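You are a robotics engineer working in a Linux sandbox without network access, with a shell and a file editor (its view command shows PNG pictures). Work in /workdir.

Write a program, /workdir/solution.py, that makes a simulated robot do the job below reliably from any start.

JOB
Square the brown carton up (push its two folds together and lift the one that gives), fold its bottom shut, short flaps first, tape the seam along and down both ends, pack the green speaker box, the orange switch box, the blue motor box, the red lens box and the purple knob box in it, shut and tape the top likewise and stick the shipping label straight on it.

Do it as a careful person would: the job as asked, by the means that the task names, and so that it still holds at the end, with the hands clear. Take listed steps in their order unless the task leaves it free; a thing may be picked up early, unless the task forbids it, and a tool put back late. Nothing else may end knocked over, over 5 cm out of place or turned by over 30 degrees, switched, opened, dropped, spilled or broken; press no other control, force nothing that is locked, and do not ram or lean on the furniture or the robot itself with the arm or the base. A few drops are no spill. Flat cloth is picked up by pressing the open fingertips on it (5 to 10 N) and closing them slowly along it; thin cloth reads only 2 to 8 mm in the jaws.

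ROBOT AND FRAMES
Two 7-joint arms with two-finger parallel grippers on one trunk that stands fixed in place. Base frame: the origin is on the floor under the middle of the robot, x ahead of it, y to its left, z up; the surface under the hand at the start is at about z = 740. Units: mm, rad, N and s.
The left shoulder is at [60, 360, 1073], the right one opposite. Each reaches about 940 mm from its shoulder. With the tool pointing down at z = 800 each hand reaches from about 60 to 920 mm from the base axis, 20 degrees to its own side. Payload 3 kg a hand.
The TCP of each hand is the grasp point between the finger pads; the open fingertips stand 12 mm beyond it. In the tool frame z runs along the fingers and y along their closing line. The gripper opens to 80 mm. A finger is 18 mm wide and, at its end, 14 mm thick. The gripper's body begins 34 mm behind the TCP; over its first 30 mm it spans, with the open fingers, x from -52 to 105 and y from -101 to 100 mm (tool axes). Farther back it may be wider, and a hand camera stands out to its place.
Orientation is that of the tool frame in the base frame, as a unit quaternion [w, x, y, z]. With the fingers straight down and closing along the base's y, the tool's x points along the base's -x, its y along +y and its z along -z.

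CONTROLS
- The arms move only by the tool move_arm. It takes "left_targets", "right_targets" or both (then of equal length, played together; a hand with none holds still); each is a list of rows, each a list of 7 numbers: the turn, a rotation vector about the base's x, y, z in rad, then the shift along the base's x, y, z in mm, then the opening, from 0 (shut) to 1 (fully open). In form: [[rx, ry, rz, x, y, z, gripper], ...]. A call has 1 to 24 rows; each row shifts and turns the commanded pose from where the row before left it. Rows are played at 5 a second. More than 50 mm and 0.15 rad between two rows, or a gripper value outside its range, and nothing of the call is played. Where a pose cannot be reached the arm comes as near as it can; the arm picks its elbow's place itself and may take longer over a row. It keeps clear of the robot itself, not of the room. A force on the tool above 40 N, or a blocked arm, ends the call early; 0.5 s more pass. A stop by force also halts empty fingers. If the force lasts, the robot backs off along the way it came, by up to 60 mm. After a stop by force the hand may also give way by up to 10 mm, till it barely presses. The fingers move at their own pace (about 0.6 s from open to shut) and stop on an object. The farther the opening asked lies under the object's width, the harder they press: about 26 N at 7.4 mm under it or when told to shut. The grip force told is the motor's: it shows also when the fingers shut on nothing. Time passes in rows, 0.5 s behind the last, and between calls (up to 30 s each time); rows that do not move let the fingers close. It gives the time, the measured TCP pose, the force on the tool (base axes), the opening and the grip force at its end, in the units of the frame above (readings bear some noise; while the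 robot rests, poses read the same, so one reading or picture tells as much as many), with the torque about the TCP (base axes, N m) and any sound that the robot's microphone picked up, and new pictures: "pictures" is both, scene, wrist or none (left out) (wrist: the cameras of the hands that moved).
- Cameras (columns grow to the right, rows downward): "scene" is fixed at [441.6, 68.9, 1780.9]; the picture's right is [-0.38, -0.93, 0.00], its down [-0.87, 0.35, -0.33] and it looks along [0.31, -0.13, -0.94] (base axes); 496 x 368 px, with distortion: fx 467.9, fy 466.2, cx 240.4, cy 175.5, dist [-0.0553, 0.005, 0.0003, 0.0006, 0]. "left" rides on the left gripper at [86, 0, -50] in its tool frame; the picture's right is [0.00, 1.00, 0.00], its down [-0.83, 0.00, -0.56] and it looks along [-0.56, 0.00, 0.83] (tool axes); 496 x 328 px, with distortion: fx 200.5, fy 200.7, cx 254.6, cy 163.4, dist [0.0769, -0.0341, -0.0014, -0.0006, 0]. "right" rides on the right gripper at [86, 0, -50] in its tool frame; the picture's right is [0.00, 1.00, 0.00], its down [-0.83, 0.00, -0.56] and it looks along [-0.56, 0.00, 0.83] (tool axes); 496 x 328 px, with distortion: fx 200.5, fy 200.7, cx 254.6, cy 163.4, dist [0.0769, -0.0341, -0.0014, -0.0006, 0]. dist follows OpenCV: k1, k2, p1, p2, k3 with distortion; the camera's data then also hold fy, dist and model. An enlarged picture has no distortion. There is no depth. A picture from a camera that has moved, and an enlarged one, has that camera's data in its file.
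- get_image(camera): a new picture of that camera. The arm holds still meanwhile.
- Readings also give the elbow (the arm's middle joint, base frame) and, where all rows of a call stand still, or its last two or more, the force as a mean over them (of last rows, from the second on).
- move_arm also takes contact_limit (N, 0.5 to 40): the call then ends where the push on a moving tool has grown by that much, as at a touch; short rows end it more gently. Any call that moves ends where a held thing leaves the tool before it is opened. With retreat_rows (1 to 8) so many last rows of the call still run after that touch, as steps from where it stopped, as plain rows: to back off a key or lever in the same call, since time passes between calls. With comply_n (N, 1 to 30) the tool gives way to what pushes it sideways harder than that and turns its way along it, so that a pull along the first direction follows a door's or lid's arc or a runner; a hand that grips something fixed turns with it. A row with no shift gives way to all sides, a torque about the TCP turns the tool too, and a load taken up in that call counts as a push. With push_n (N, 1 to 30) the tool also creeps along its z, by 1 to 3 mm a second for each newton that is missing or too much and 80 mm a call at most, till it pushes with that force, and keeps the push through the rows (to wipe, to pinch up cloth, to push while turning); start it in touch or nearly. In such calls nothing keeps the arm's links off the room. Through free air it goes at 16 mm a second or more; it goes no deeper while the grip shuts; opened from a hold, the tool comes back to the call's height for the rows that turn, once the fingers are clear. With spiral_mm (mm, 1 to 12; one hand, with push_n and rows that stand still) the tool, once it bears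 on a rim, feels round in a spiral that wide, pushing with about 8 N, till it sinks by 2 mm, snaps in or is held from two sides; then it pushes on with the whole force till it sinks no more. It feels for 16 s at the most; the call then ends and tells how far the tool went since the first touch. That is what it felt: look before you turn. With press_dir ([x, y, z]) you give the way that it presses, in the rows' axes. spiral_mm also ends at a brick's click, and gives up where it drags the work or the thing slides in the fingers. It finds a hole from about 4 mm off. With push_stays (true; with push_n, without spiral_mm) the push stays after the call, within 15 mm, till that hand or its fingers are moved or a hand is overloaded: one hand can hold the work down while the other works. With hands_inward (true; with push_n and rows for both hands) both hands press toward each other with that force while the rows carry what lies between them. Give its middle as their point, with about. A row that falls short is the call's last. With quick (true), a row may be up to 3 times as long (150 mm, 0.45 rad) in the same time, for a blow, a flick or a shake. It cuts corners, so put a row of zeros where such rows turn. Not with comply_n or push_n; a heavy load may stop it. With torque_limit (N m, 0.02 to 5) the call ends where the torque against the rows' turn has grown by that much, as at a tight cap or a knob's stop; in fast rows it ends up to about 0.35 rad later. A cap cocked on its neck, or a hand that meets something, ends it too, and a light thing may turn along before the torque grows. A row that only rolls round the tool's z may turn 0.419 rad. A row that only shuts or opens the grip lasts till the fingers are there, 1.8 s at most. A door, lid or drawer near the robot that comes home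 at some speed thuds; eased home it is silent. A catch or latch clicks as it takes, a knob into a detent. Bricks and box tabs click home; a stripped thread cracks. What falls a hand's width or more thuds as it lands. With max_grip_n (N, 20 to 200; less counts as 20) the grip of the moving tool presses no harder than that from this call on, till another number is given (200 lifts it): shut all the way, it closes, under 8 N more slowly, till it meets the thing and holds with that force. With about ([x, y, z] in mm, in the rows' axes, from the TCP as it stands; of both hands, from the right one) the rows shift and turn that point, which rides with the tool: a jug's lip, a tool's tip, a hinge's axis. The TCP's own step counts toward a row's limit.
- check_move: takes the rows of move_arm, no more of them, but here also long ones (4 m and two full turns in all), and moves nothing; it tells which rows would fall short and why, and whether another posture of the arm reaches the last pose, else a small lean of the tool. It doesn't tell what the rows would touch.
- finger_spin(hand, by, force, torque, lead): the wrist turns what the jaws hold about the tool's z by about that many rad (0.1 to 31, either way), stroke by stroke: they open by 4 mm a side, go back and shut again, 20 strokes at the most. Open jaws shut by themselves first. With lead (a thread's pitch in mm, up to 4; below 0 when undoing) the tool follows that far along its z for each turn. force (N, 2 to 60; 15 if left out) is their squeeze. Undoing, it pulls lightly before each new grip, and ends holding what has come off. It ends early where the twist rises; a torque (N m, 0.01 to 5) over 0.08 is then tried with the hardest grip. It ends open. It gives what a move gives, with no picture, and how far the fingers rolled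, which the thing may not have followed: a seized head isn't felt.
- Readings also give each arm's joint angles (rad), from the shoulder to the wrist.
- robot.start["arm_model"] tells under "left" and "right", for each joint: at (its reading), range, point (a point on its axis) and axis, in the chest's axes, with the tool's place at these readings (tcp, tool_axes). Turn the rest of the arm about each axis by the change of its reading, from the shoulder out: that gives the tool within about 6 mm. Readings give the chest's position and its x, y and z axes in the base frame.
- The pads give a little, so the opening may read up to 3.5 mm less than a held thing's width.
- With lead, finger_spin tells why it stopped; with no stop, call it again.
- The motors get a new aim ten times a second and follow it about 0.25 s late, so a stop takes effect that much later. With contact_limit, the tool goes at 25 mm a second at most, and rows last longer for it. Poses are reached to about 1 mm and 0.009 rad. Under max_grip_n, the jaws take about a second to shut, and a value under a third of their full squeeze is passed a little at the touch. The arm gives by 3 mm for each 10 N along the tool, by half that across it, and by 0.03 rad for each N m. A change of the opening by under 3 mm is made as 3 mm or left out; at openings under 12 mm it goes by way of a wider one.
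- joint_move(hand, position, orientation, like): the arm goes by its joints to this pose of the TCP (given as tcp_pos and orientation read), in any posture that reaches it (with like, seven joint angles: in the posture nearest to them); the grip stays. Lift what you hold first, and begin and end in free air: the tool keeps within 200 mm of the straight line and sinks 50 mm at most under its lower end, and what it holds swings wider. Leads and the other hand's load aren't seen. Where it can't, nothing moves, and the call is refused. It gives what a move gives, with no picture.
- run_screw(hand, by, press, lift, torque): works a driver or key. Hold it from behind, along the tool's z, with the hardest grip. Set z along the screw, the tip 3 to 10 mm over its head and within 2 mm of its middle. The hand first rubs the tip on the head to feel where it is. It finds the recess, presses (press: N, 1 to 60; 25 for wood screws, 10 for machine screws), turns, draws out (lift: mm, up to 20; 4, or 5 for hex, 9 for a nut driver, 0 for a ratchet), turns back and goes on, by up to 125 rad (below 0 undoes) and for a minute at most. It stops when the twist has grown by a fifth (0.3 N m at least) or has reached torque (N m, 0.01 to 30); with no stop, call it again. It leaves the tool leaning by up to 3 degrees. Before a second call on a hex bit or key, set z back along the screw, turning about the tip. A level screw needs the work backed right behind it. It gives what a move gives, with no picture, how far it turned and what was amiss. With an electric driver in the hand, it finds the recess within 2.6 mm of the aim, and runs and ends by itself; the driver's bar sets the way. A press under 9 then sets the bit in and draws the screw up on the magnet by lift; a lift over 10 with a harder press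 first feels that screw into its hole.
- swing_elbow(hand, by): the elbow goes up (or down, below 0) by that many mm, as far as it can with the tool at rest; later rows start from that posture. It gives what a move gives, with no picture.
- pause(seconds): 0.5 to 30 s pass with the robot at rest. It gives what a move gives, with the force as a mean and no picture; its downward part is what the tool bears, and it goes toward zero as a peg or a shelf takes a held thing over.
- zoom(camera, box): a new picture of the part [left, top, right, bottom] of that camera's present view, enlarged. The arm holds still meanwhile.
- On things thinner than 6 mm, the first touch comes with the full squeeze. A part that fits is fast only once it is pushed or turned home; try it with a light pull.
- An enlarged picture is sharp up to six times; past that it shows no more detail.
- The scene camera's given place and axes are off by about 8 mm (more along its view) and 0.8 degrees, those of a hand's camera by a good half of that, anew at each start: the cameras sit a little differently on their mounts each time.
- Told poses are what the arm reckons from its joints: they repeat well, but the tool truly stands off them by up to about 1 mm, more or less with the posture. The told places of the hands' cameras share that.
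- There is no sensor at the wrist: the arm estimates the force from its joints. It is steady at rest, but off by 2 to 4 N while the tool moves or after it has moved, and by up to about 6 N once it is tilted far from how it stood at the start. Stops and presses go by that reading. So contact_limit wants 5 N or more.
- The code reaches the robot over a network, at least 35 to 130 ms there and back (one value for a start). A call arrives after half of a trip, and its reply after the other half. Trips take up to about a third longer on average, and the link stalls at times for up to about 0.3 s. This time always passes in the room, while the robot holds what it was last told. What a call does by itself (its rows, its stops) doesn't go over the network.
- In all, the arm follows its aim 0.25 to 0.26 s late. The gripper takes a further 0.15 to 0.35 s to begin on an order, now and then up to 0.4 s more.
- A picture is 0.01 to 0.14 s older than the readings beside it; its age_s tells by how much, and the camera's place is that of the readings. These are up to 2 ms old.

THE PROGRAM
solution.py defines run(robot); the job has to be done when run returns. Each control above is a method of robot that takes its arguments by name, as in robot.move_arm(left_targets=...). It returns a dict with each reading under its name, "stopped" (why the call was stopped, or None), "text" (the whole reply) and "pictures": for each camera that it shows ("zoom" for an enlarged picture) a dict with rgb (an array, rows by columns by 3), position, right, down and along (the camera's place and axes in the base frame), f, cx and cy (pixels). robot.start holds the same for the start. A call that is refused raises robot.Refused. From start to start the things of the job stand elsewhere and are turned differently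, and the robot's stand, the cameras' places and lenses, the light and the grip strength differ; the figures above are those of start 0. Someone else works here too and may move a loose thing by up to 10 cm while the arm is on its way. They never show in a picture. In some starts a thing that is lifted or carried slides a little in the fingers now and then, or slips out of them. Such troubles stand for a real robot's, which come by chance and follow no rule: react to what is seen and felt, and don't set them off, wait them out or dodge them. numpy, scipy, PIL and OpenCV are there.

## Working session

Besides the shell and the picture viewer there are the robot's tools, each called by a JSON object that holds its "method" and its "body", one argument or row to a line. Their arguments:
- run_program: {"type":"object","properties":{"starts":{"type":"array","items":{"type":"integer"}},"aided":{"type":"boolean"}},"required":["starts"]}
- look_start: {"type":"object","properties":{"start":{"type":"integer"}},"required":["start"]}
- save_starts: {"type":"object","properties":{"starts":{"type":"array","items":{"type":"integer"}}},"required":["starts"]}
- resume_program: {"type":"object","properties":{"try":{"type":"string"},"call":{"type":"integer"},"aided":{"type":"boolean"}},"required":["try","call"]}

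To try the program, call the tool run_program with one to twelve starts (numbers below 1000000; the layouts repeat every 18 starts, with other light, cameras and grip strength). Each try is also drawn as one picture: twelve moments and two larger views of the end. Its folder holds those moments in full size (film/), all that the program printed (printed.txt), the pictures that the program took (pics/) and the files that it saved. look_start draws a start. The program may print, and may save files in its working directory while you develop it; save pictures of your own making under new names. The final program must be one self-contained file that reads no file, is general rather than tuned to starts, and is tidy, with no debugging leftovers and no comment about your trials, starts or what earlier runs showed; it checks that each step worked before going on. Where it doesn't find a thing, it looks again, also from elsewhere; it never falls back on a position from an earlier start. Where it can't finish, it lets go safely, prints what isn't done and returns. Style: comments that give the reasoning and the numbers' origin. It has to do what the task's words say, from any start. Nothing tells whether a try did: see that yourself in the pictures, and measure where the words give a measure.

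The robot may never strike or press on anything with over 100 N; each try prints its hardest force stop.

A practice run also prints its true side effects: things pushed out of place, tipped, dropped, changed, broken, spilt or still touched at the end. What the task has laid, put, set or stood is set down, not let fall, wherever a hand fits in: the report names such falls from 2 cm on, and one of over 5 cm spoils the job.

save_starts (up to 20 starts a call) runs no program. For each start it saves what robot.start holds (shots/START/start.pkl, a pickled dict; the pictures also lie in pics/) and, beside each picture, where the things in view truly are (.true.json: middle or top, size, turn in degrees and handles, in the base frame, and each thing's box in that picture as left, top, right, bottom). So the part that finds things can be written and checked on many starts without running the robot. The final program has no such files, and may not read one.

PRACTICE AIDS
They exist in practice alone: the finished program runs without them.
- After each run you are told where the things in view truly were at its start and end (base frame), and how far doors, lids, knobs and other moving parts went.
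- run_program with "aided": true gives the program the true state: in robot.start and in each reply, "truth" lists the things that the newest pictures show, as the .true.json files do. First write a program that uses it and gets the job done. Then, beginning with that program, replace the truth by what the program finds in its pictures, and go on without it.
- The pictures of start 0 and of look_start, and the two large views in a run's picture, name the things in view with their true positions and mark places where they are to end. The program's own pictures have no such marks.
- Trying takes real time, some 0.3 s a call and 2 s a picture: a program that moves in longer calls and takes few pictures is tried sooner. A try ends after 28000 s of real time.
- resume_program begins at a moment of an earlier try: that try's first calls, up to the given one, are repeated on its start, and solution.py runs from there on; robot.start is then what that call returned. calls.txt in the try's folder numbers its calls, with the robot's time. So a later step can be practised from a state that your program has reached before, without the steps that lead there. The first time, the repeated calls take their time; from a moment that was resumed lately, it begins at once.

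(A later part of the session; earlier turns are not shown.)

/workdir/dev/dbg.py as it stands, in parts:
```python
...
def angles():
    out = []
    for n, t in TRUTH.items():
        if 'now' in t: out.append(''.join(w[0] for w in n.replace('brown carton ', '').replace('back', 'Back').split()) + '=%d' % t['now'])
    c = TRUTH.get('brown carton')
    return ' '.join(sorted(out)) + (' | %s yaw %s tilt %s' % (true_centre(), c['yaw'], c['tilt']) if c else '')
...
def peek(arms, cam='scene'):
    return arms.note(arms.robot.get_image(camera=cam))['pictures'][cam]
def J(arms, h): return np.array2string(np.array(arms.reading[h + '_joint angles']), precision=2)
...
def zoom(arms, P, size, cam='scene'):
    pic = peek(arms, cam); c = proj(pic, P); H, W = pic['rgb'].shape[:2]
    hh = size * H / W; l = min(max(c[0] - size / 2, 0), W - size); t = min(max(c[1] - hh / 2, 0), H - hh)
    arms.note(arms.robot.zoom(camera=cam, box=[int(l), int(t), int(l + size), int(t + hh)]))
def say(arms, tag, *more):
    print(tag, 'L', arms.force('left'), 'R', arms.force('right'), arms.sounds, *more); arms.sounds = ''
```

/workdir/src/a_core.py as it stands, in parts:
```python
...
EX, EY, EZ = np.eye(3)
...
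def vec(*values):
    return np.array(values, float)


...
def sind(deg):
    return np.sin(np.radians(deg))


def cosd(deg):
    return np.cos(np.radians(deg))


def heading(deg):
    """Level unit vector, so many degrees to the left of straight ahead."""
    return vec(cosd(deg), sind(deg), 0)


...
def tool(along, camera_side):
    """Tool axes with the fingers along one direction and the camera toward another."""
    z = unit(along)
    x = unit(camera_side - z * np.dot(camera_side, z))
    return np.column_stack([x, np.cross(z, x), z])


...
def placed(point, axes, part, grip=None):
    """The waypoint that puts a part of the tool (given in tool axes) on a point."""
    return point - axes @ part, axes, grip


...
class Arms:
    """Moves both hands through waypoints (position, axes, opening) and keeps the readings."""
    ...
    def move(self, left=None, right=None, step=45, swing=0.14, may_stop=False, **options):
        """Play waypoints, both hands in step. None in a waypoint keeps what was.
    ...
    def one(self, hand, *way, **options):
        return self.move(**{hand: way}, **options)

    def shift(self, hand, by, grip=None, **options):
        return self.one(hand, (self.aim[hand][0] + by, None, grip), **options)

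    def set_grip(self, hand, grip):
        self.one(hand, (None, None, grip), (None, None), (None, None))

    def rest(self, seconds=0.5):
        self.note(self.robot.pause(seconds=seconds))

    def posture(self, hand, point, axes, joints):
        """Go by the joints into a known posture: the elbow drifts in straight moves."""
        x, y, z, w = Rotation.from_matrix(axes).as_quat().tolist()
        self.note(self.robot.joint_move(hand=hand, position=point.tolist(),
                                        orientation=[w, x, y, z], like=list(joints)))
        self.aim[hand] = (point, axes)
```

```bash
cd /workdir; ls; ls dev src runs | head -100
```

```text
__pycache__
dev
pics
runs
shots
solution.py
src
start0
tmp
dev:
dbg.py
e1.py
e10.py
e11.py
e12.py
e13.py
e14.py
e15.py
e16.py
e17.py
e18.py
e19.py
e2.py
e20.py
e21.py
e22.py
e23.py
e24.py
e25.py
e3.py
e4.py
e5.py
e6.py
e7.py
e8.py
e9.py
kin.py
lib0.py
mk.sh
plan.py

runs:
002_start1
003_start7
004_start7
005_start7
006_start7
007_start1
008_start1
009_start1
010_start1
011_start12
012_start12
013_start7
014_start7
015_start7
016_start12
017_start12
018_start12
019_start12
020_start12
021_start12
022_start12
023_start12
024_start12
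025_start12
026_start12
027_start12
028_start12
029_start12
030_start12
031_start12
032_start12
033_start12
034_start12
035_start12
036_start12
037_start12
038_start12
039_start0
040_start12
041_start12

src:
a_core.py
```

```bash
cd /workdir; cat src/a_core.py; cat dev/dbg.py; cat dev/e25.py; cat dev/mk.sh
```

```text
import cv2
import numpy as np
from scipy.optimize import least_squares
from scipy.spatial.transform import Rotation

EX, EY, EZ = np.eye(3)
HANDS = ("left", "right")
SIDE = {"left": 1, "right": -1}


class Trouble(Exception):
    """A step did not work and could not be put right."""


# ---------------------------------------------------------------- geometry

def vec(*values):
    return np.array(values, float)


def unit(v):
    return np.asarray(v, float) / np.linalg.norm(v)


def sind(deg):
    return np.sin(np.radians(deg))


def cosd(deg):
    return np.cos(np.radians(deg))


def heading(deg):
    """Level unit vector, so many degrees to the left of straight ahead."""
    return vec(cosd(deg), sind(deg), 0)


def wrap(deg, period=360):
    return (deg + period / 2) % period - period / 2


def turn(axis, deg):
    return Rotation.from_rotvec(unit(axis) * np.radians(deg)).as_matrix()


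def tool(along, camera_side):
    """Tool axes with the fingers along one direction and the camera toward another."""
    z = unit(along)
    x = unit(camera_side - z * np.dot(camera_side, z))
    return np.column_stack([x, np.cross(z, x), z])


def upright(camera_side, pitch=0):
    """Fingers down, then swung toward the camera's side by pitch degrees."""
    return tool(-EZ * cosd(pitch) + camera_side * sind(pitch),
                camera_side * cosd(pitch) + EZ * sind(pitch))


def placed(point, axes, part, grip=None):
    """The waypoint that puts a part of the tool (given in tool axes) on a point."""
    return point - axes @ part, axes, grip


# ---------------------------------------------------------------- the arms

class Arms:
    """Moves both hands through waypoints (position, axes, opening) and keeps the readings."""

    def __init__(self, robot):
        self.robot = robot
        self.reading = robot.start
        self.sounds = ""
        self.aim = {}
        self.grip = {}
        for hand in HANDS:
            self.grip[hand] = min(1.0, self.width(hand) / 80)
            self.aim[hand] = (self.position(hand), self.axes(hand))

    def note(self, reply):
        if "left_tcp_pos" in reply:
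            self.reading = reply
        self.sounds += "".join(line for line in reply["text"].split("\n") if line.startswith("heard"))
        return reply

    def position(self, hand):
        return vec(*self.reading[hand + "_tcp_pos"])

    def axes(self, hand):
        w, x, y, z = self.reading[hand + "_orientation"]
        return Rotation.from_quat([x, y, z, w]).as_matrix()

    def force(self, hand):
        return vec(*(self.reading.get(hand + "_mean force") or self.reading[hand + "_contact_force"]))

    def width(self, hand):
        return self.reading[hand + "_grip_width"]

    def move(self, left=None, right=None, step=45, swing=0.14, may_stop=False, **options):
        """Play waypoints, both hands in step. None in a waypoint keeps what was.
        Returns False if a touch or the arm's reach ended the move, where that is allowed."""
        ways = {hand: way for hand, way in zip(HANDS, (left, right)) if way}
        rows = {hand: [] for hand in ways}
        for k in range(max(map(len, ways.values()))):
            legs = {}
            for hand, way in ways.items():
                point, axes, grip = (tuple(way[k]) + (None,))[:3] if k < len(way) else (None,) * 3
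                old_point, old_axes = self.aim[hand]
                point = old_point if point is None else point
                axes = old_axes if axes is None else axes
                if grip is not None:
                    self.grip[hand] = grip
                legs[hand] = np.r_[Rotation.from_matrix(axes @ old_axes.T).as_rotvec(), point - old_point]
                self.aim[hand] = (point, axes)
            count = max(1, *(int(np.ceil(max(np.linalg.norm(leg[:3]) / swing, np.linalg.norm(leg[3:]) / step)))
                             for leg in legs.values()))
            for hand, leg in legs.items():
                rows[hand] += [(leg / count).tolist() + [float(self.grip[hand])]] * count
        for first in range(0, len(rows[hand]), 24):
            targets = {hand + "_targets": rows[hand][first:first + 24] for hand in rows}
            reply = self.note(self.robot.move_arm(pictures="none", **targets, **options))
            if reply["stopped"] or "out of reach" in reply["text"]:
                for hand in ways:
                    self.aim[hand] = (self.position(hand), self.axes(hand))
                if may_stop:
                    return False
                raise Trouble("a move was cut short (%s)" % (reply["stopped"] or "out of reach"))
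        return True

    def one(self, hand, *way, **options):
        return self.move(**{hand: way}, **options)

    def shift(self, hand, by, grip=None, **options):
        return self.one(hand, (self.aim[hand][0] + by, None, grip), **options)

    def set_grip(self, hand, grip):
        self.one(hand, (None, None, grip), (None, None), (None, None))

    def rest(self, seconds=0.5):
        self.note(self.robot.pause(seconds=seconds))

    def posture(self, hand, point, axes, joints):
        """Go by the joints into a known posture: the elbow drifts in straight moves."""
        x, y, z, w = Rotation.from_matrix(axes).as_quat().tolist()
        self.note(self.robot.joint_move(hand=hand, position=point.tolist(),
                                        orientation=[w, x, y, z], like=list(joints)))
        self.aim[hand] = (point, axes)

# ---- dev only
np.set_printoptions(precision=1, suppress=True, linewidth=200)
TRUTH = {}
_note = Arms.note
def note(self, reply):
    for t in reply.get('truth') or []: TRUTH[t['name']] = t
    if 'out of reach' in reply['text'] or reply.get('stopped'):
        print('   !', reply.get('stopped') or '', [l[l.find('row'):][:130] for l in reply['text'].split('\n') if 'out of reach' in l])
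    return _note(self, reply)
Arms.note = note
_init = Arms.__init__
def init(self, robot):
    _init(self, robot)
    for t in robot.start.get('truth') or []: TRUTH[t['name']] = t
    for h in HANDS:
        if robot.start[h + '_finger_force'] > 5: self.grip[h] = 0.0
Arms.__init__ = init
def angles():
    out = []
    for n, t in TRUTH.items():
        if 'now' in t: out.append(''.join(w[0] for w in n.replace('brown carton ', '').replace('back', 'Back').split()) + '=%d' % t['now'])
    c = TRUTH.get('brown carton')
    return ' '.join(sorted(out)) + (' | %s yaw %s tilt %s' % (true_centre(), c['yaw'], c['tilt']) if c else '')
def true_centre():
    a, b = TRUTH.get('brown carton'), TRUTH.get('brown carton back wall')
    return (vec(*a['centre']) + vec(*b['centre'])) / 2 if a and b else None
def peek(arms, cam='scene'):
    return arms.note(arms.robot.get_image(camera=cam))['pictures'][cam]
def J(arms, h): return np.array2string(np.array(arms.reading[h + '_joint angles']), precision=2)
def proj(pic, P):
    d = np.asarray(P, float) - pic['position']; z = d @ pic['along']; x = d @ pic['right'] / z; y = d @ pic['down'] / z
    k = pic.get('dist', np.zeros(5)); r2 = x * x + y * y; s = 1 + k[0] * r2 + k[1] * r2 * r2
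    return np.stack([pic['f'] * x * s + pic['cx'], pic.get('fy', pic['f']) * y * s + pic['cy']], -1)
def zoom(arms, P, size, cam='scene'):
    pic = peek(arms, cam); c = proj(pic, P); H, W = pic['rgb'].shape[:2]
    hh = size * H / W; l = min(max(c[0] - size / 2, 0), W - size); t = min(max(c[1] - hh / 2, 0), H - hh)
    arms.note(arms.robot.zoom(camera=cam, box=[int(l), int(t), int(l + size), int(t + hh)]))
def say(arms, tag, *more):
    print(tag, 'L', arms.force('left'), 'R', arms.force('right'), arms.sounds, *more); arms.sounds = ''
TABLE=740.
def gun_axes(a, l):
    return tool(-np.cross(a, l) * cosd(26) + a * sind(26), a)
def gun_at(c, t, g):
    a = -EZ * sind(g) - t * cosd(g); l = EZ * cosd(g) - t * sind(g)
    return c - 189 * a + 35 * l, gun_axes(a, l)
def squeeze_turn(arms, C, half, a0, a1, top):
    def pose(hand, a, gap, z):
        out = heading(a) * SIDE[hand]
        return placed(C + out * (half + gap) + EZ * z, upright(out, -6), vec(-9, 0, 8), 0.9)
    def both(*ws, **k): arms.move(**{h: [pose(h, *w) for w in ws] for h in HANDS}, **k)
    both((a0, 25, top + 40), (a0, 25, top - 20))
    both((a0, -2, top - 20), step=8); say(arms, 'squeezed')
    both(*[(a, -2, top - 20) for a in np.linspace(a0, a1, int(abs(a1 - a0) / 6) + 2)]); say(arms, 'turned')
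    both((a1, 10, top - 20), step=6)
    both((a1, 25, top + 40))
    peek(arms); print(angles(), J(arms,'left'), J(arms,'right'))
def run(robot):
    arms = Arms(robot)
    a = heading(10); R = gun_axes(a, np.cross(EZ, a)); P = vec(585, -439, 769) + a * 45
    arms.shift('left', EZ * 20, step=5); arms.shift('left', vec(0, 150, 100))
    arms.one('right', (vec(620, -300, 1150), None), (P + EZ * 200, R), (P + EZ * 20, R)); print(J(arms, 'right'))
    arms.one('right', (P + EZ, R), step=5); say(arms, 'gun down')
    arms.set_grip('right', 0.6); arms.shift('right', EZ * 120)
    peek(arms, 'right'); print(TRUTH['red tape gun'])
    C = vec(657, -3, 0)
    arms.move(left=[(vec(657, 200, 1000), upright(EY))], right=[(vec(657, -200, 1000), upright(-EY))])
    squeeze_turn(arms, C, 78.5, 90, 145, 920.5)
    squeeze_turn(arms, C, 113.5, 55, 115, 920.5)
#!/bin/bash
# mk.sh files... -> solution.py
cd /workdir; cat "$@" > solution.py; python3 -m py_compile solution.py
```

```bash
cd /workdir; cat dev/lib0.py; for e in e9 e11 e13 e14 e16 e17; do echo "#### $e"; cat dev/$e.py; done
```

```text
import json
import numpy as np
import cv2
from scipy.spatial.transform import Rotation as Rot

np.set_printoptions(precision=1, suppress=True, linewidth=200)
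EX, EY, EZ = np.eye(3)
def vec(*a): return np.array(a, float)
def unit(v): return np.asarray(v, float) / np.linalg.norm(v)
def rot(axis, deg): return Rot.from_rotvec(unit(axis) * np.radians(deg)).as_matrix()
def frame(z, x):
    z = unit(z); x = unit(x - z * np.dot(x, z))
    return np.column_stack([x, np.cross(z, x), z])
DOWN = frame(-EZ, -EX)

class Bot:
    def __init__(s, robot):
        s.r = robot; s.last = robot.start; s.grip = {}
        s.truth = {}
        s.note(robot.start)
        for h in ('left', 'right'):
            s.grip[h] = min(1.0, s.last[h + '_grip_width'] / 80)
            if s.last[h + '_finger_force'] > 5: s.grip[h] = 0.0
        s.cmd = {}
        s.sync()
    def sync(s, hands=('left', 'right')):
        for h in hands: s.cmd[h] = (s.pos(h), s.ori(h))
    def note(s, r):
        if 'left_tcp_pos' in r: s.last = r
        for t in r.get('truth') or []: s.truth[t['name']] = t
        return r
    def pos(s, h): return np.array(s.last[h + '_tcp_pos'], float)
    def ori(s, h):
        w, x, y, z = s.last[h + '_orientation']
        return Rot.from_quat([x, y, z, w]).as_matrix()
    def force(s, h): return np.array(s.last[h + '_contact_force'], float)
    def rows(s, h, way, n=None, step=45.0, turn=0.14):
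        p, R = s.cmd[h]; out = []
        for w in way:
            q = p if w[0] is None else np.asarray(w[0], float)
            Q = R if w[1] is None else w[1]
            g = w[2] if len(w) > 2 and w[2] is not None else s.grip[h]
            rv = Rot.from_matrix(Q @ R.T).as_rotvec()
            k = max(1, int(np.ceil(max(np.linalg.norm(q - p) / step, np.linalg.norm(rv) / turn))))
            out += [list(rv / k) + list((q - p) / k) + [g]] * k
            p, R = q, Q; s.grip[h] = g
        s.cmd[h] = (p, R)
        return out
    def go(s, left=None, right=None, step=45.0, turn=0.14, pictures='none', log=False, **kw):
        R = {h: s.rows(h, w, step=step, turn=turn) for h, w in (('left', left), ('right', right)) if w}
        n = max(len(v) for v in R.values())
        for h in R: R[h] += [[0.0] * 6 + [R[h][-1][6]]] * (n - len(R[h]))
        for i in range(0, n, 24):
            a = {h + '_targets': [[float(x) for x in r] for r in v[i:i + 24]] for h, v in R.items()}
            r = s.note(s.r.move_arm(pictures=pictures if i + 24 >= n else 'none', **a, **kw))
            if r['stopped']:
                s.sync(R); break
        if log:
            for h in R: print(' ', h, s.pos(h), 'F', s.force(h), 'w', r[h + '_grip_width'], r[h + '_finger_force'], 'stop:', r['stopped'])
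        return r
    def zoom_at(s, cam, c, size):
        W, H = (496, 368) if cam == 'scene' else (496, 328)
        w = size; hh = size * H / W
        l = min(max(c[0] - w / 2, 0), W - w); t = min(max(c[1] - hh / 2, 0), H - hh)
        return s.note(s.r.zoom(camera=cam, box=[int(l), int(t), int(l + w), int(t + hh)]))
CAM_P = vec(86, 0, -50)
CAM_ALONG = unit([-0.5625, 0, 0.827])
def look_pose(target, direction, dist, up):
    """tool pose whose camera looks along direction at target from dist; up = rough direction of tool x"""
    a = unit(direction); u = unit(up - a * np.dot(up, a))
    # camera axes in tool: along, cu
    cu = unit([0.827, 0, 0.5625])
    R = np.column_stack([a, u, np.cross(a, u)]) @ np.column_stack([CAM_ALONG, cu, np.cross(CAM_ALONG, cu)]).T
    c = np.asarray(target, float) - a * dist
    return c - R @ CAM_P, R
def angles(b):
    out=[]
    for n,t in b.truth.items():
        if 'now' in t: out.append(''.join(w[0] for w in n.replace('brown carton ','').replace('back','Back').split())+'=%d'%t['now'])
    c=b.truth.get('brown carton')
    return ' '.join(sorted(out))+' | %s yaw %s tilt %s'%(c['centre'],c['yaw'],c['tilt'])

def st(b,tag='',r=None):
    print(tag,'R',b.pos('right'),b.force('right'),'L',b.pos('left'),b.force('left'),angles(b),(b.last['stopped'] or '')[:60])
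ROLLER=vec(-208,-35,0)
def gun_pose(c,t,psi):
    n=-EZ; r=np.radians(psi)
    s=n*np.cos(r)+t*np.sin(r); a=n*np.sin(r)-t*np.cos(r)
    R=np.column_stack([-a,-s,np.cross(a,s)])
    return c-R@ROLLER,R
def extra(r):
    return [l for l in r['text'].split('\n') if not l.startswith(('t:','left_','right_','chest','pictures'))]
GT=26.0
def gun_tool(a,l):
    n=np.cross(a,l); r=np.radians(GT)
    return frame(-n*np.cos(r)+a*np.sin(r),a)
def gun_at(c,t,gam):
    r=np.radians(gam); a=-EZ*np.sin(r)-t*np.cos(r); l=EZ*np.cos(r)-t*np.sin(r)
    return c-189*a+35*l,gun_tool(a,l)
ROLL2=gun_tool(EX,EY).T@vec(189,-35,0)
def proj(pic,P):
    d=np.asarray(P,float)-pic['position']; z=d@pic['along']; x=d@pic['right']/z; y=d@pic['down']/z
    k=pic.get('dist',np.zeros(5)); r2=x*x+y*y; s=1+k[0]*r2+k[1]*r2*r2
    return np.stack([pic['f']*x*s+pic['cx'],pic.get('fy',pic['f'])*y*s+pic['cy']],-1)
def heard(b): return [l for l in extra(b.last) if 'joints allow' not in l and 'stops so' not in l]
def J(b,h): return np.array2string(np.array(b.last[h+'_joint angles']),precision=2)
def centre(b):
    c=b.truth['brown carton']; u=rot(EZ,c['yaw'])@EX
    return vec(*c['centre'])+np.cross(EZ,u)*76.75,u
def jmove(b,h,p,R,like=None):
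    kw={} if like is None else dict(like=[float(x) for x in like])
    r=b.note(b.r.joint_move(hand=h,position=[float(x) for x in p],orientation=[float(x) for x in Rot.from_matrix(R).as_quat()[[3,0,1,2]]],**kw))
    b.cmd[h]=(np.array(p,float),R); return r
def az(d): return rot(EZ,d)@EX
#### e9
def run(robot):
    b=Bot(robot)
    t=b.truth['brown carton']; c=vec(*t['centre'][:2],740); u=rot(EZ,t['yaw'])@EX; w=np.cross(EZ,u)
    def show(tag):
        T=b.truth
        print(tag,b.force('right'),b.force('left'),[T[k]['now'] for k in T if 'left wall' in k],T['brown carton']['centre'],T['brown carton']['yaw'],T['brown carton']['tilt'],b.last['stopped'])
    R0=frame(-EZ,-w)
    L=lambda a,z: c+u*a+EZ*z
    RL=rot(w,-2)@R0
    KL=vec(0,-14,12); KR=vec(0,14,12)
    RR=rot(w,10)@R0
    b.go(left=[(L(-130,100),RL,0.0)],right=[(L(290,100),RR,0.0)])
    b.go(left=[(L(-116,7)-RL@KL,RL),(L(-111,1.8)-RL@KL,RL)],right=[(L(266,14)-RR@KR,RR),(L(261,9.5)-RR@KR,RR)],pictures='scene')
    def C(th,F):
        r=np.radians(th); p=vec(110+150*np.cos(r),3.5+150*np.sin(r)); d=unit(p-vec(-110,3.5))
        p=p-d*F*0.5+vec(0,1)
        return L(*p),L(-110+F*0.5*d[0],1.8)
    def arc(ths,F,RR,RL,KL,pic='none'):
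        l=[];r=[]
        for th in ths:
            a,bb=C(th,F); r.append((a-RR@KR,RR)); l.append((bb-RL@KL,RL))
        b.go(left=l,right=r,pictures=pic); show('%d'%ths[-1])
    arc([2,2],14,RR,RL,KL); arc([3,4,6,8,11,14,17,20,24],18,RR,RL,KL);arc([24,24],7,RR,RL,KL)
    a,bb=C(24,7); way=[]
    for k in range(1,13):
        ph=np.radians(90*k/12); R=rot(EZ,-90*k/12)@R0
        ext=14*np.cos(ph)+9*np.sin(ph)
        # the corner rolls along the fold: follow it so that the carton stays
        K=vec(-9,-14,12)
        way.append((bb+R0@vec(-9,0,0)-R@K,R))
    b.go(left=way); show('turned')
    RL=b.cmd['left'][1]; KL=vec(-9,-14,12)-RL.T@R0@vec(-9,0,0)
    arc([28,32,36,40,44,48],6,RR,RL,KL)
    RL0=RL; K=vec(-9,-14,12); side=R0@vec(-9,0,0)
    def pose(ph,d=0):
        r=np.radians(ph); be=max(0,ph-49); rb=np.radians(be)
        sh=np.interp(ph,[48,52,72],[0,50,140])
        h=max(1.8+10*np.sin(rb),106*np.sin(rb)-61*np.cos(rb)+5)
        R=rot(w,-be)@RL0
        ua=-110+sh+220-np.sqrt(220**2-h*h)+np.interp(ph,[48,90],[2.5,-1.5])
        dd=np.interp(ph,[48,70],[3,1])+d
        return (L(ua,h)+side-R@K,R),(L(110+sh+(150-dd)*np.cos(r),4.5+(150-dd)*np.sin(r))-RR@KR,RR)
    def arc2(ths,d=0,pic='none'):
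        W=[pose(t,d) for t in ths]
        b.go(left=[x[0] for x in W],right=[x[1] for x in W],pictures=pic,step=15); show('%d'%ths[-1])
    arc2([49,50,51,52,56,60]); arc2([64,68,72]); arc2([76,80,84]); arc2([88,92,95],2,'scene'); arc2([95,95],4)
    p=b.cmd['left'][0]
    b.go(left=[(p-u*4-EZ*2,None),(p-u*8-EZ*3,None),(p-u*8-EZ*3,None)]); show('left 8')
    b.go(left=[(p-u*15+EZ*5,None),(p-u*60+EZ*70,None),(p-u*120+EZ*220,None)]); show('left off')
    P=lambda x,d:pose(x,d)[1]
    for a in (105,115,125,135):
        b.go(right=[P(x,3) for x in (a-7,a-3,a)]); show(a)
    for a in (125,115,105,95,85,75):
        b.go(right=[P(x,1 if a>100 else -1) for x in (a+7,a+3,a)]); show(a)
#### e11
def run(robot):
    b=Bot(robot)
    b.go(right=[(b.pos('right')+vec(0,-30,60),None),(vec(600,-380,1100),DOWN)],pictures='scene')
    t=b.truth['brown carton']; c=vec(*t['centre'][:2],740); u=rot(EZ,t['yaw'])@EX; w=np.cross(EZ,u)
    def show(tag):
        print(tag,b.pos('left'),b.force('left'),b.last['left_grip_width'],b.last['left_finger_force'],angles(b),b.last['stopped'])
    G=c-w*113+EZ*155.3
    R=frame(w,-u)
    print(b.ori('left'))
    b.go(left=[(G-w*60+EZ*100,rot(u,-45)@R,0.5),(G-w*50,R),(G,R)]); show('at')
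    print(b.last['left_joint angles'])
    b.go(left=[(G,R,0.0)]*4); show('shut')
    way=[]
    for a in range(10,91,10):
        r=np.radians(a); z=max(240*np.sin(r)+155*np.cos(r),286*(a>57))+25
        way.append((vec(G[0]+a*1.5,G[1]+a*0.5,740+z),rot(u,-a)@R))
    b.go(left=way[:3],pictures='scene'); show('30')
    b.go(left=way[3:],pictures='scene'); show('90')
    p,R=way[-1]
    b.go(left=[(vec(p[0],p[1],740+255),R)]); show('low')
    b.go(left=[(vec(p[0],p[1],740+240),R)],step=5); show('down')
    b.go(left=[(None,R,0.3)]*4); show('open')
    b.go(left=[(vec(p[0],p[1],740+320),R),(vec(600,300,1100),DOWN)],pictures='scene'); show('off')
    for n,t in b.truth.items():
        if 'carton' in n: print(n,t.get('centre'),t.get('pivot'),t.get('axis'),t.get('now'))
#### e13
def run(robot):
    b=Bot(robot)
    b.note(robot.get_image(camera='scene'))
    c=vec(661,2,913)
    def show(tag):
        print(tag,b.force('left'),b.force('right'),angles(b),b.last['stopped'])
    def pose(s,a,r=41):
        R=DOWN
        q=np.radians(a); e=-s*EY*np.sin(q)+EZ*np.cos(q); n=s*EY*np.cos(q)+EZ*np.sin(q)
        if a<=90: P=c+s*EY*110+e*r+n*3.5+s*EY*54
        else: P=c+s*EY*110+e*(r-14)+n*3.5+s*EY*40
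        return P+EZ*12,R,1.0
    def both(As,pic='none',**k):
        b.go(left=[pose(1,a,**k) for a in As],right=[pose(-1,a,**k) for a in As],pictures=pic)
    l,r=pose(1,-30),pose(-1,-30)
    b.go(left=[(b.pos('left')+vec(0,60,60),None),(l[0]+vec(0,60,60),l[1],1.0)],right=[(b.pos('right')+vec(0,-60,60),None),(r[0]+vec(0,-60,60),r[1],1.0)])
    both([-10,-5,-5,-5],'scene'); show('start')
    for top in (90,112,135):
        both(list(np.arange(10,top,10))+[top]*5,'scene'); show(top)
        both(list(np.arange(top,10,-10))+[10]*3,'scene'); show('back')
#### e14
def run(robot):
    b=Bot(robot)
    c=vec(660.5,2.5,917)
    def show(tag):
        print(tag,b.force('left'),b.force('right'),angles(b),b.last['stopped'])
    up=lambda h,d:(b.pos(h)+d,None)
    R=frame(-EZ,EY)
    G=vec(737,2.5,980)
    b.go(left=[up('left',vec(0,0,100)),(G+EZ*60,R,0.3),(G,R)],right=[up('right',vec(0,0,100)),(vec(620,-330,1080),DOWN,0.0)])
    print(b.last['left_joint angles'])
    b.go(left=[(G,R,0.0)]*4)
    way=[(G+EZ*20,R)]+[(c+rot(EZ,a)@(G-c)+EZ*20,rot(EZ,a)@R) for a in range(7,90,7)]+[(c+rot(EZ,89)@(G-c)+EZ*20,rot(EZ,89)@R)]
    b.go(left=way); p,R=way[-1]
    b.go(left=[(p-EZ*21,R)],step=5); b.go(left=[(None,R,0.3)]*3); b.go(left=[(p+EZ*40,R,0.3),(p+vec(0,150,60),R,0.0)],pictures='scene'); show('turned')
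    print(b.last['left_joint angles'])
    t=b.truth['brown carton']; u=rot(EZ,t['yaw'])@EX; v=np.cross(EZ,u); c=vec(*t['centre'][:2],917)+v*76.75
    print(c,u,v)
    def pose(s,a,r=55):
        tilt=np.radians(35 if s>0 else 45)
        R=frame(-s*v*np.sin(tilt)-EZ*np.cos(tilt),v)
        q=np.radians(a); e=-s*v*np.sin(q)+EZ*np.cos(q); n=s*v*np.cos(q)+EZ*np.sin(q)
        P=c+s*v*75+e*r+n*(7.5+5*abs(R[:,0]@n))
        return P-R@vec(0,0,8),R,0.0
    def both(As,pic='none',**k):
        b.go(left=[pose(1,a,**k) for a in As],right=[pose(-1,a,**k) for a in As],pictures=pic)
    l,r=pose(1,-20),pose(-1,-20)
    b.go(left=[(l[0]+vec(0,60,60),l[1],0.0)],right=[(r[0]+vec(0,-60,60),r[1],0.0)])
    both([-20,-5,-5],'scene'); show('start')
    for a in (6,12,20,30,45,60,75,88):
        both([a-4,a,a]); show(a)
        if b.last['stopped']: break
    b.note(robot.get_image(camera='scene')); show('end')
#### e16
def run(robot):
    b=Bot(robot)
    def show(tag):
        print(tag,b.force('left'),b.force('right'),angles(b),b.last['stopped'])
    b.note(robot.pause(seconds=5))
    up=lambda h,d:(b.pos(h)+d,None)
    b.go(left=[up('left',vec(0,10,45)),up('left',vec(0,60,110))],right=[up('right',vec(0,-10,45)),up('right',vec(0,-60,110))],step=12)
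    b.go(left=[(vec(560,250,1080),frame(-EZ,EY)),(None,frame(-EZ,EX))],right=[(vec(620,-400,1050),DOWN)],pictures='both'); show('free')
    T=b.truth; c=(vec(*T['brown carton']['centre'])+vec(*T['brown carton back wall']['centre']))/2; c[2]=921; print(c)
    al=np.radians(35); R=frame(vec(np.cos(al),0,-np.sin(al)),EZ)
    tip=lambda z: c-EX*80+EZ*z-R@vec(-5,0,8)+EZ*4
    b.go(left=[(tip(110),R,0.5),(tip(50),R,0.5)],pictures='wrist'); show('over'); print(b.last['left_joint angles'])
    for z,g in ((30,0.55),(20,0.45),(10,0.4),(3,0.35),(-1,0.35),(-3,0.35),(-5,0.35)):
        b.go(left=[(tip(z),R,g)],step=5); show(z)
    b.go(left=[(None,None)],pictures='wrist')
    g=b.truth['red tape gun']; print(g)
    a=rot(EZ,g['yaw'])@EX; H=vec(*g['handles'][0])
    R=frame(-EZ,-a); P=H+a*30
    b.go(right=[(P+EZ*80,R,0.6),(P,R)])
    r=b.go(right=[(P,R,0.0)]*4); print(r['right_grip_width'],r['right_finger_force'])
    b.go(right=[(P+EZ*40,R)],step=10)
    p,R2=gun_pose(c+vec(150,-150,30),-EX,90)
    b.go(right=[(P+EZ*250,R),(p,R2)],turn=0.1,step=25,pictures='both'); print(b.truth['red tape gun'],b.pos('right'),p,b.last['right_joint angles'])
#### e17
def run(robot):
    b=Bot(robot)
    g={'yaw':10,'handles':[[585,-439,769]]}
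    a=rot(EZ,g['yaw'])@EX; H=vec(*g['handles'][0])
    R=gun_tool(a,np.cross(EZ,a)); P=H+a*45
    def s(tag):
        g=b.truth['red tape gun']; Rr=b.ori('right'); 
        print(tag,b.force('right'),b.last['right_torque'],b.last['right_grip_width'],g['tilt'],'in tool',Rr.T@(vec(*g['centre'])-b.pos('right')),Rr.T@(vec(*g['handles'][0])-b.pos('right')),b.last['stopped'])
    b.go(right=[(vec(620,-400,1000),frame(-EZ,-EY)),(P+EZ*80,R,0.6),(P+EZ*6,R)],pictures='wrist'); s('over'); print(b.last['right_joint angles'])
    for z in (3,0):
        b.go(right=[(P+EZ*z,R)]*2); s(z)
    r=b.go(right=[(P,R,0.0)]*4); s('shut')
    b.go(right=[(P+EZ*40,R)],step=10); s('lift')
    p,R2=gun_at(vec(740,-150,960),-EX,60)
    b.go(right=[(P+EZ*200,R)],step=25); s('up')
    b.go(right=[(p,R2)],turn=0.1,step=25,pictures='both'); s('turned'); print(b.pos('right'),p,b.last['right_joint angles'])
    p,R2=gun_at(vec(795,8,945),-EX,88)
    b.go(right=[(p,R2)],turn=0.1,step=25,pictures='both'); s('far'); print(b.pos('right'),p,b.last['right_joint angles'])
```

View /workdir/start0/pics/000_scene.png

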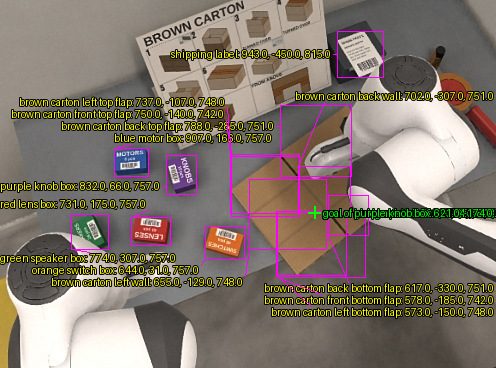

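```bash
cd /workdir; cat > dev/e26.py <<'EOF'
TABLE=740.
def gun_axes(a, l):
    return tool(-np.cross(a, l) * cosd(26) + a * sind(26), a)
def gun_at(c, t, g):
    a = -EZ * sind(g) - t * cosd(g); l = EZ * cosd(g) - t * sind(g)
    return c - 189 * a + 35 * l, gun_axes(a, l)
def run(robot):
    arms = Arms(robot)
    C = vec(658.5, -1.5, 920.5); t = heading(116)
    # left holds
    R = tool(-t * cosd(40) - EZ * sind(40), EZ)
    part = vec(-9, 0, 10)
    hold = lambda z: placed(C + t * 85 + EZ * z, R, part, 0.75)
    a = heading(10); G = gun_axes(a, np.cross(EZ, a)); P = vec(585, -438, 769) + a * 45
    arms.move(left=[(vec(620, 220, 1080), None), hold(60), hold(10)], right=[(vec(620, -350, 1050), None, 0.6), (P + EZ * 120, G), (P + EZ * 10, G)])
    arms.one('left', hold(-5), step=5); say(arms, 'held', J(arms, 'left'))
    arms.one('right', (P, G), step=5); arms.set_grip('right', 0); arms.set_grip('right', 0)
    arms.shift('right', EZ * 40, step=10); arms.shift('right', EZ * 230)
    arms.posture('right', *gun_at(C - t * 170 + EZ * 80, t, 150), [0.05, 0.47, -0.23, 1.74, 1.81, 1.04, -1.08]); say(arms, 'posture', J(arms, 'right'))
    wall = lambda gap, z=-48: gun_at(C - t * (113.5 + 12.5 + gap) + EZ * z, t, 150)
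    arms.one('right', wall(25), wall(8)); arms.rest(); say(arms, 'near', J(arms, 'right'))
    gap = 8
    while gap > -22:
        gap -= 2
        arms.one('right', wall(gap)); heard = arms.sounds; say(arms, gap)
        if heard: break
    zoom(arms, C - t * 113, 100); peek(arms, 'right'); print(angles())
EOF
dev/mk.sh src/a_core.py dev/dbg.py dev/e26.py
```

```text
(no output)
```

{"method": "resume_program", "body": {
  "try": "041_start12",
  "call": 184,
  "aided": true
}}

```text
start 12: the program crashed; ended at 415 s after 9 calls; force stops 0; side effects: wj carton back bottom is still touched; wj carton front bottom is still touched; wj tape gun is still touched; picture: runs/042_start12/film.png
truly, at the start (base frame, mm): brown carton middle [700.0, 65.0, 742.0], turned -90.0 degrees; green speaker box middle [649.0, 310.0, 757.0], turned -117.0 degrees; brown carton inside top [655.0, 65.0, 818.0], turned -90.0 degrees; orange switch box middle [640.0, 418.0, 757.0], turned 77.0 degrees; blue motor box middle [837.0, 366.0, 757.0], turned 125.0 degrees; red lens box middle [758.0, 228.0, 757.0], turned -175.0 degrees; purple knob box middle [539.0, 319.0, 757.0], turned 87.0 degrees; shipping label middle [870.0, -245.0, 815.0], turned -90.0 degrees; brown carton back bottom flap middle [611.0, -85.0, 751.0], turned to 0.0 degrees (shut 90.0, open 0.0); brown carton back wall middle [700.0, -85.0, 751.0], turned to 178.0 degrees (shut 90.0, open 0.0); brown carton back top flap middle [789.0, -85.0, 751.0], turned to 0.0 degrees (shut 90.0, open 0.0); brown carton front bottom flap middle [611.0, 65.0, 742.0], turned to 0.0 degrees (shut 90.0, open 0.0); brown carton left bottom flap middle [615.0, 100.0, 748.0], turned to 0.0 degrees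 (shut 90.0, open 0.0); brown carton left wall middle [700.0, 100.0, 748.0], turned to 2.0 degrees (shut 90.0, open 0.0); brown carton front top flap middle [789.0, 65.0, 742.0], turned to 0.0 degrees (shut 90.0, open 0.0); brown carton left top flap middle [785.0, 100.0, 748.0], turned to 0.0 degrees (shut 90.0, open 0.0)
truly, at the end (base frame, mm): brown carton middle [728.0, 31.0, 866.0], turned 116.0 degrees; green speaker box middle [649.0, 310.0, 757.0], turned -117.0 degrees; brown carton inside top [659.0, -2.0, 911.0], turned 116.0 degrees; orange switch box middle [640.0, 418.0, 757.0], turned 77.0 degrees; blue motor box middle [837.0, 366.0, 757.0], turned 125.0 degrees; red lens box middle [778.0, 223.0, 757.0], turned -166.0 degrees; purple knob box middle [539.0, 319.0, 757.0], turned 87.0 degrees; shipping label middle [870.0, -245.0, 815.0], turned -90.0 degrees; red tape gun middle [675.0, -404.0, 1038.0], turned 10.0 degrees; brown carton back bottom flap middle [623.0, -17.0, 917.0], turned to 90.2 degrees (shut 90.0, open 0.0); brown carton front bottom flap middle [694.0, 14.0, 917.0], turned to 90.2 degrees (shut 90.0, open 0.0); brown carton back wall middle [589.0, -34.0, 866.0], turned to 91.1 degrees (shut 90.0, open 0.0); brown carton left bottom flap middle [691.0, -67.0, 913.0], turned to 89.9 degrees (shut 90.0, open 0.0); brown carton back top flap middle [589.0, -34.0, 778.0], turned to 0.4 degrees (shut 90.0, open 0.0); brown carton left wall middle [707.0, -102.0, 866.0], turned to 88.9 degrees (shut 90.0, open 0.0); leaflet middle [981.0, 50.0, 873.0], turned -90.0 degrees
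truly, parts that move: brown carton back bottom flap turns from 90 (shut) to 0 (open) degrees: 0 at the start, 0 to 90.3 on the way, 90.2 at the end; brown carton back wall turns from 90 (shut) to 0 (open) degrees: 178 at the start, 91.1 to 178 on the way, 91.1 at the end; brown carton back top flap turns from 90 (shut) to 0 (open) degrees: 0 at the start, -0.7 to 0.8 on the way, 0.4 at the end; brown carton front bottom flap turns from 90 (shut) to 0 (open) degrees: 0 at the start, 0 to 90.3 on the way, 90.2 at the end; brown carton left bottom flap turns from 90 (shut) to 0 (open) degrees: 0 at the start, 0 to 90.1 on the way, 89.9 at the end; brown carton left wall turns from 90 (shut) to 0 (open) degrees: 2 at the start, 2 to 88.9 on the way, 88.9 at the end; brown carton front top flap turns from 90 (shut) to 0 (open) degrees: 0 at the start, 0 to 0 on the way, 0 at the end; brown carton left top flap turns from 90 (shut) to 0 (open) degrees: 0 at the start, 0 to 0 on the way, -0 at the end
held L [-0.3  0.3 11.7] R [ 1.3  0.3 -1.2]  [-0.78  0.91  1.07  2.22 -0.97 -0.05 -3.38]
Traceback (most recent call last):
  File "solution.py", line 205, in run
    arms.posture('right', *gun_at(C - t * 170 + EZ * 80, t, 150), [0.05, 0.47, -0.23, 1.74, 1.81, 1.04, -1.08]); say(arms, 'posture', J(arms, 'right'))
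    ~~~~~~~~~~~~^^^^^^^^^^^^^^^^^^^^^^^^^^^^^^^^^^^^^^^^^^^^^^^^^^^^^^^^^^^^^^^^^^^^^^^^^^^^^^^^^^^^^^^^^^^^^^^
  File "solution.py", line 144, in posture
    self.note(self.robot.joint_move(hand=hand, position=point.tolist(),
              ~~~~~~~~~~~~~~~~~~~~~^^^^^^^^^^^^^^^^^^^^^^^^^^^^^^^^^^^^
Refused: it found no way there; nothing moved
```

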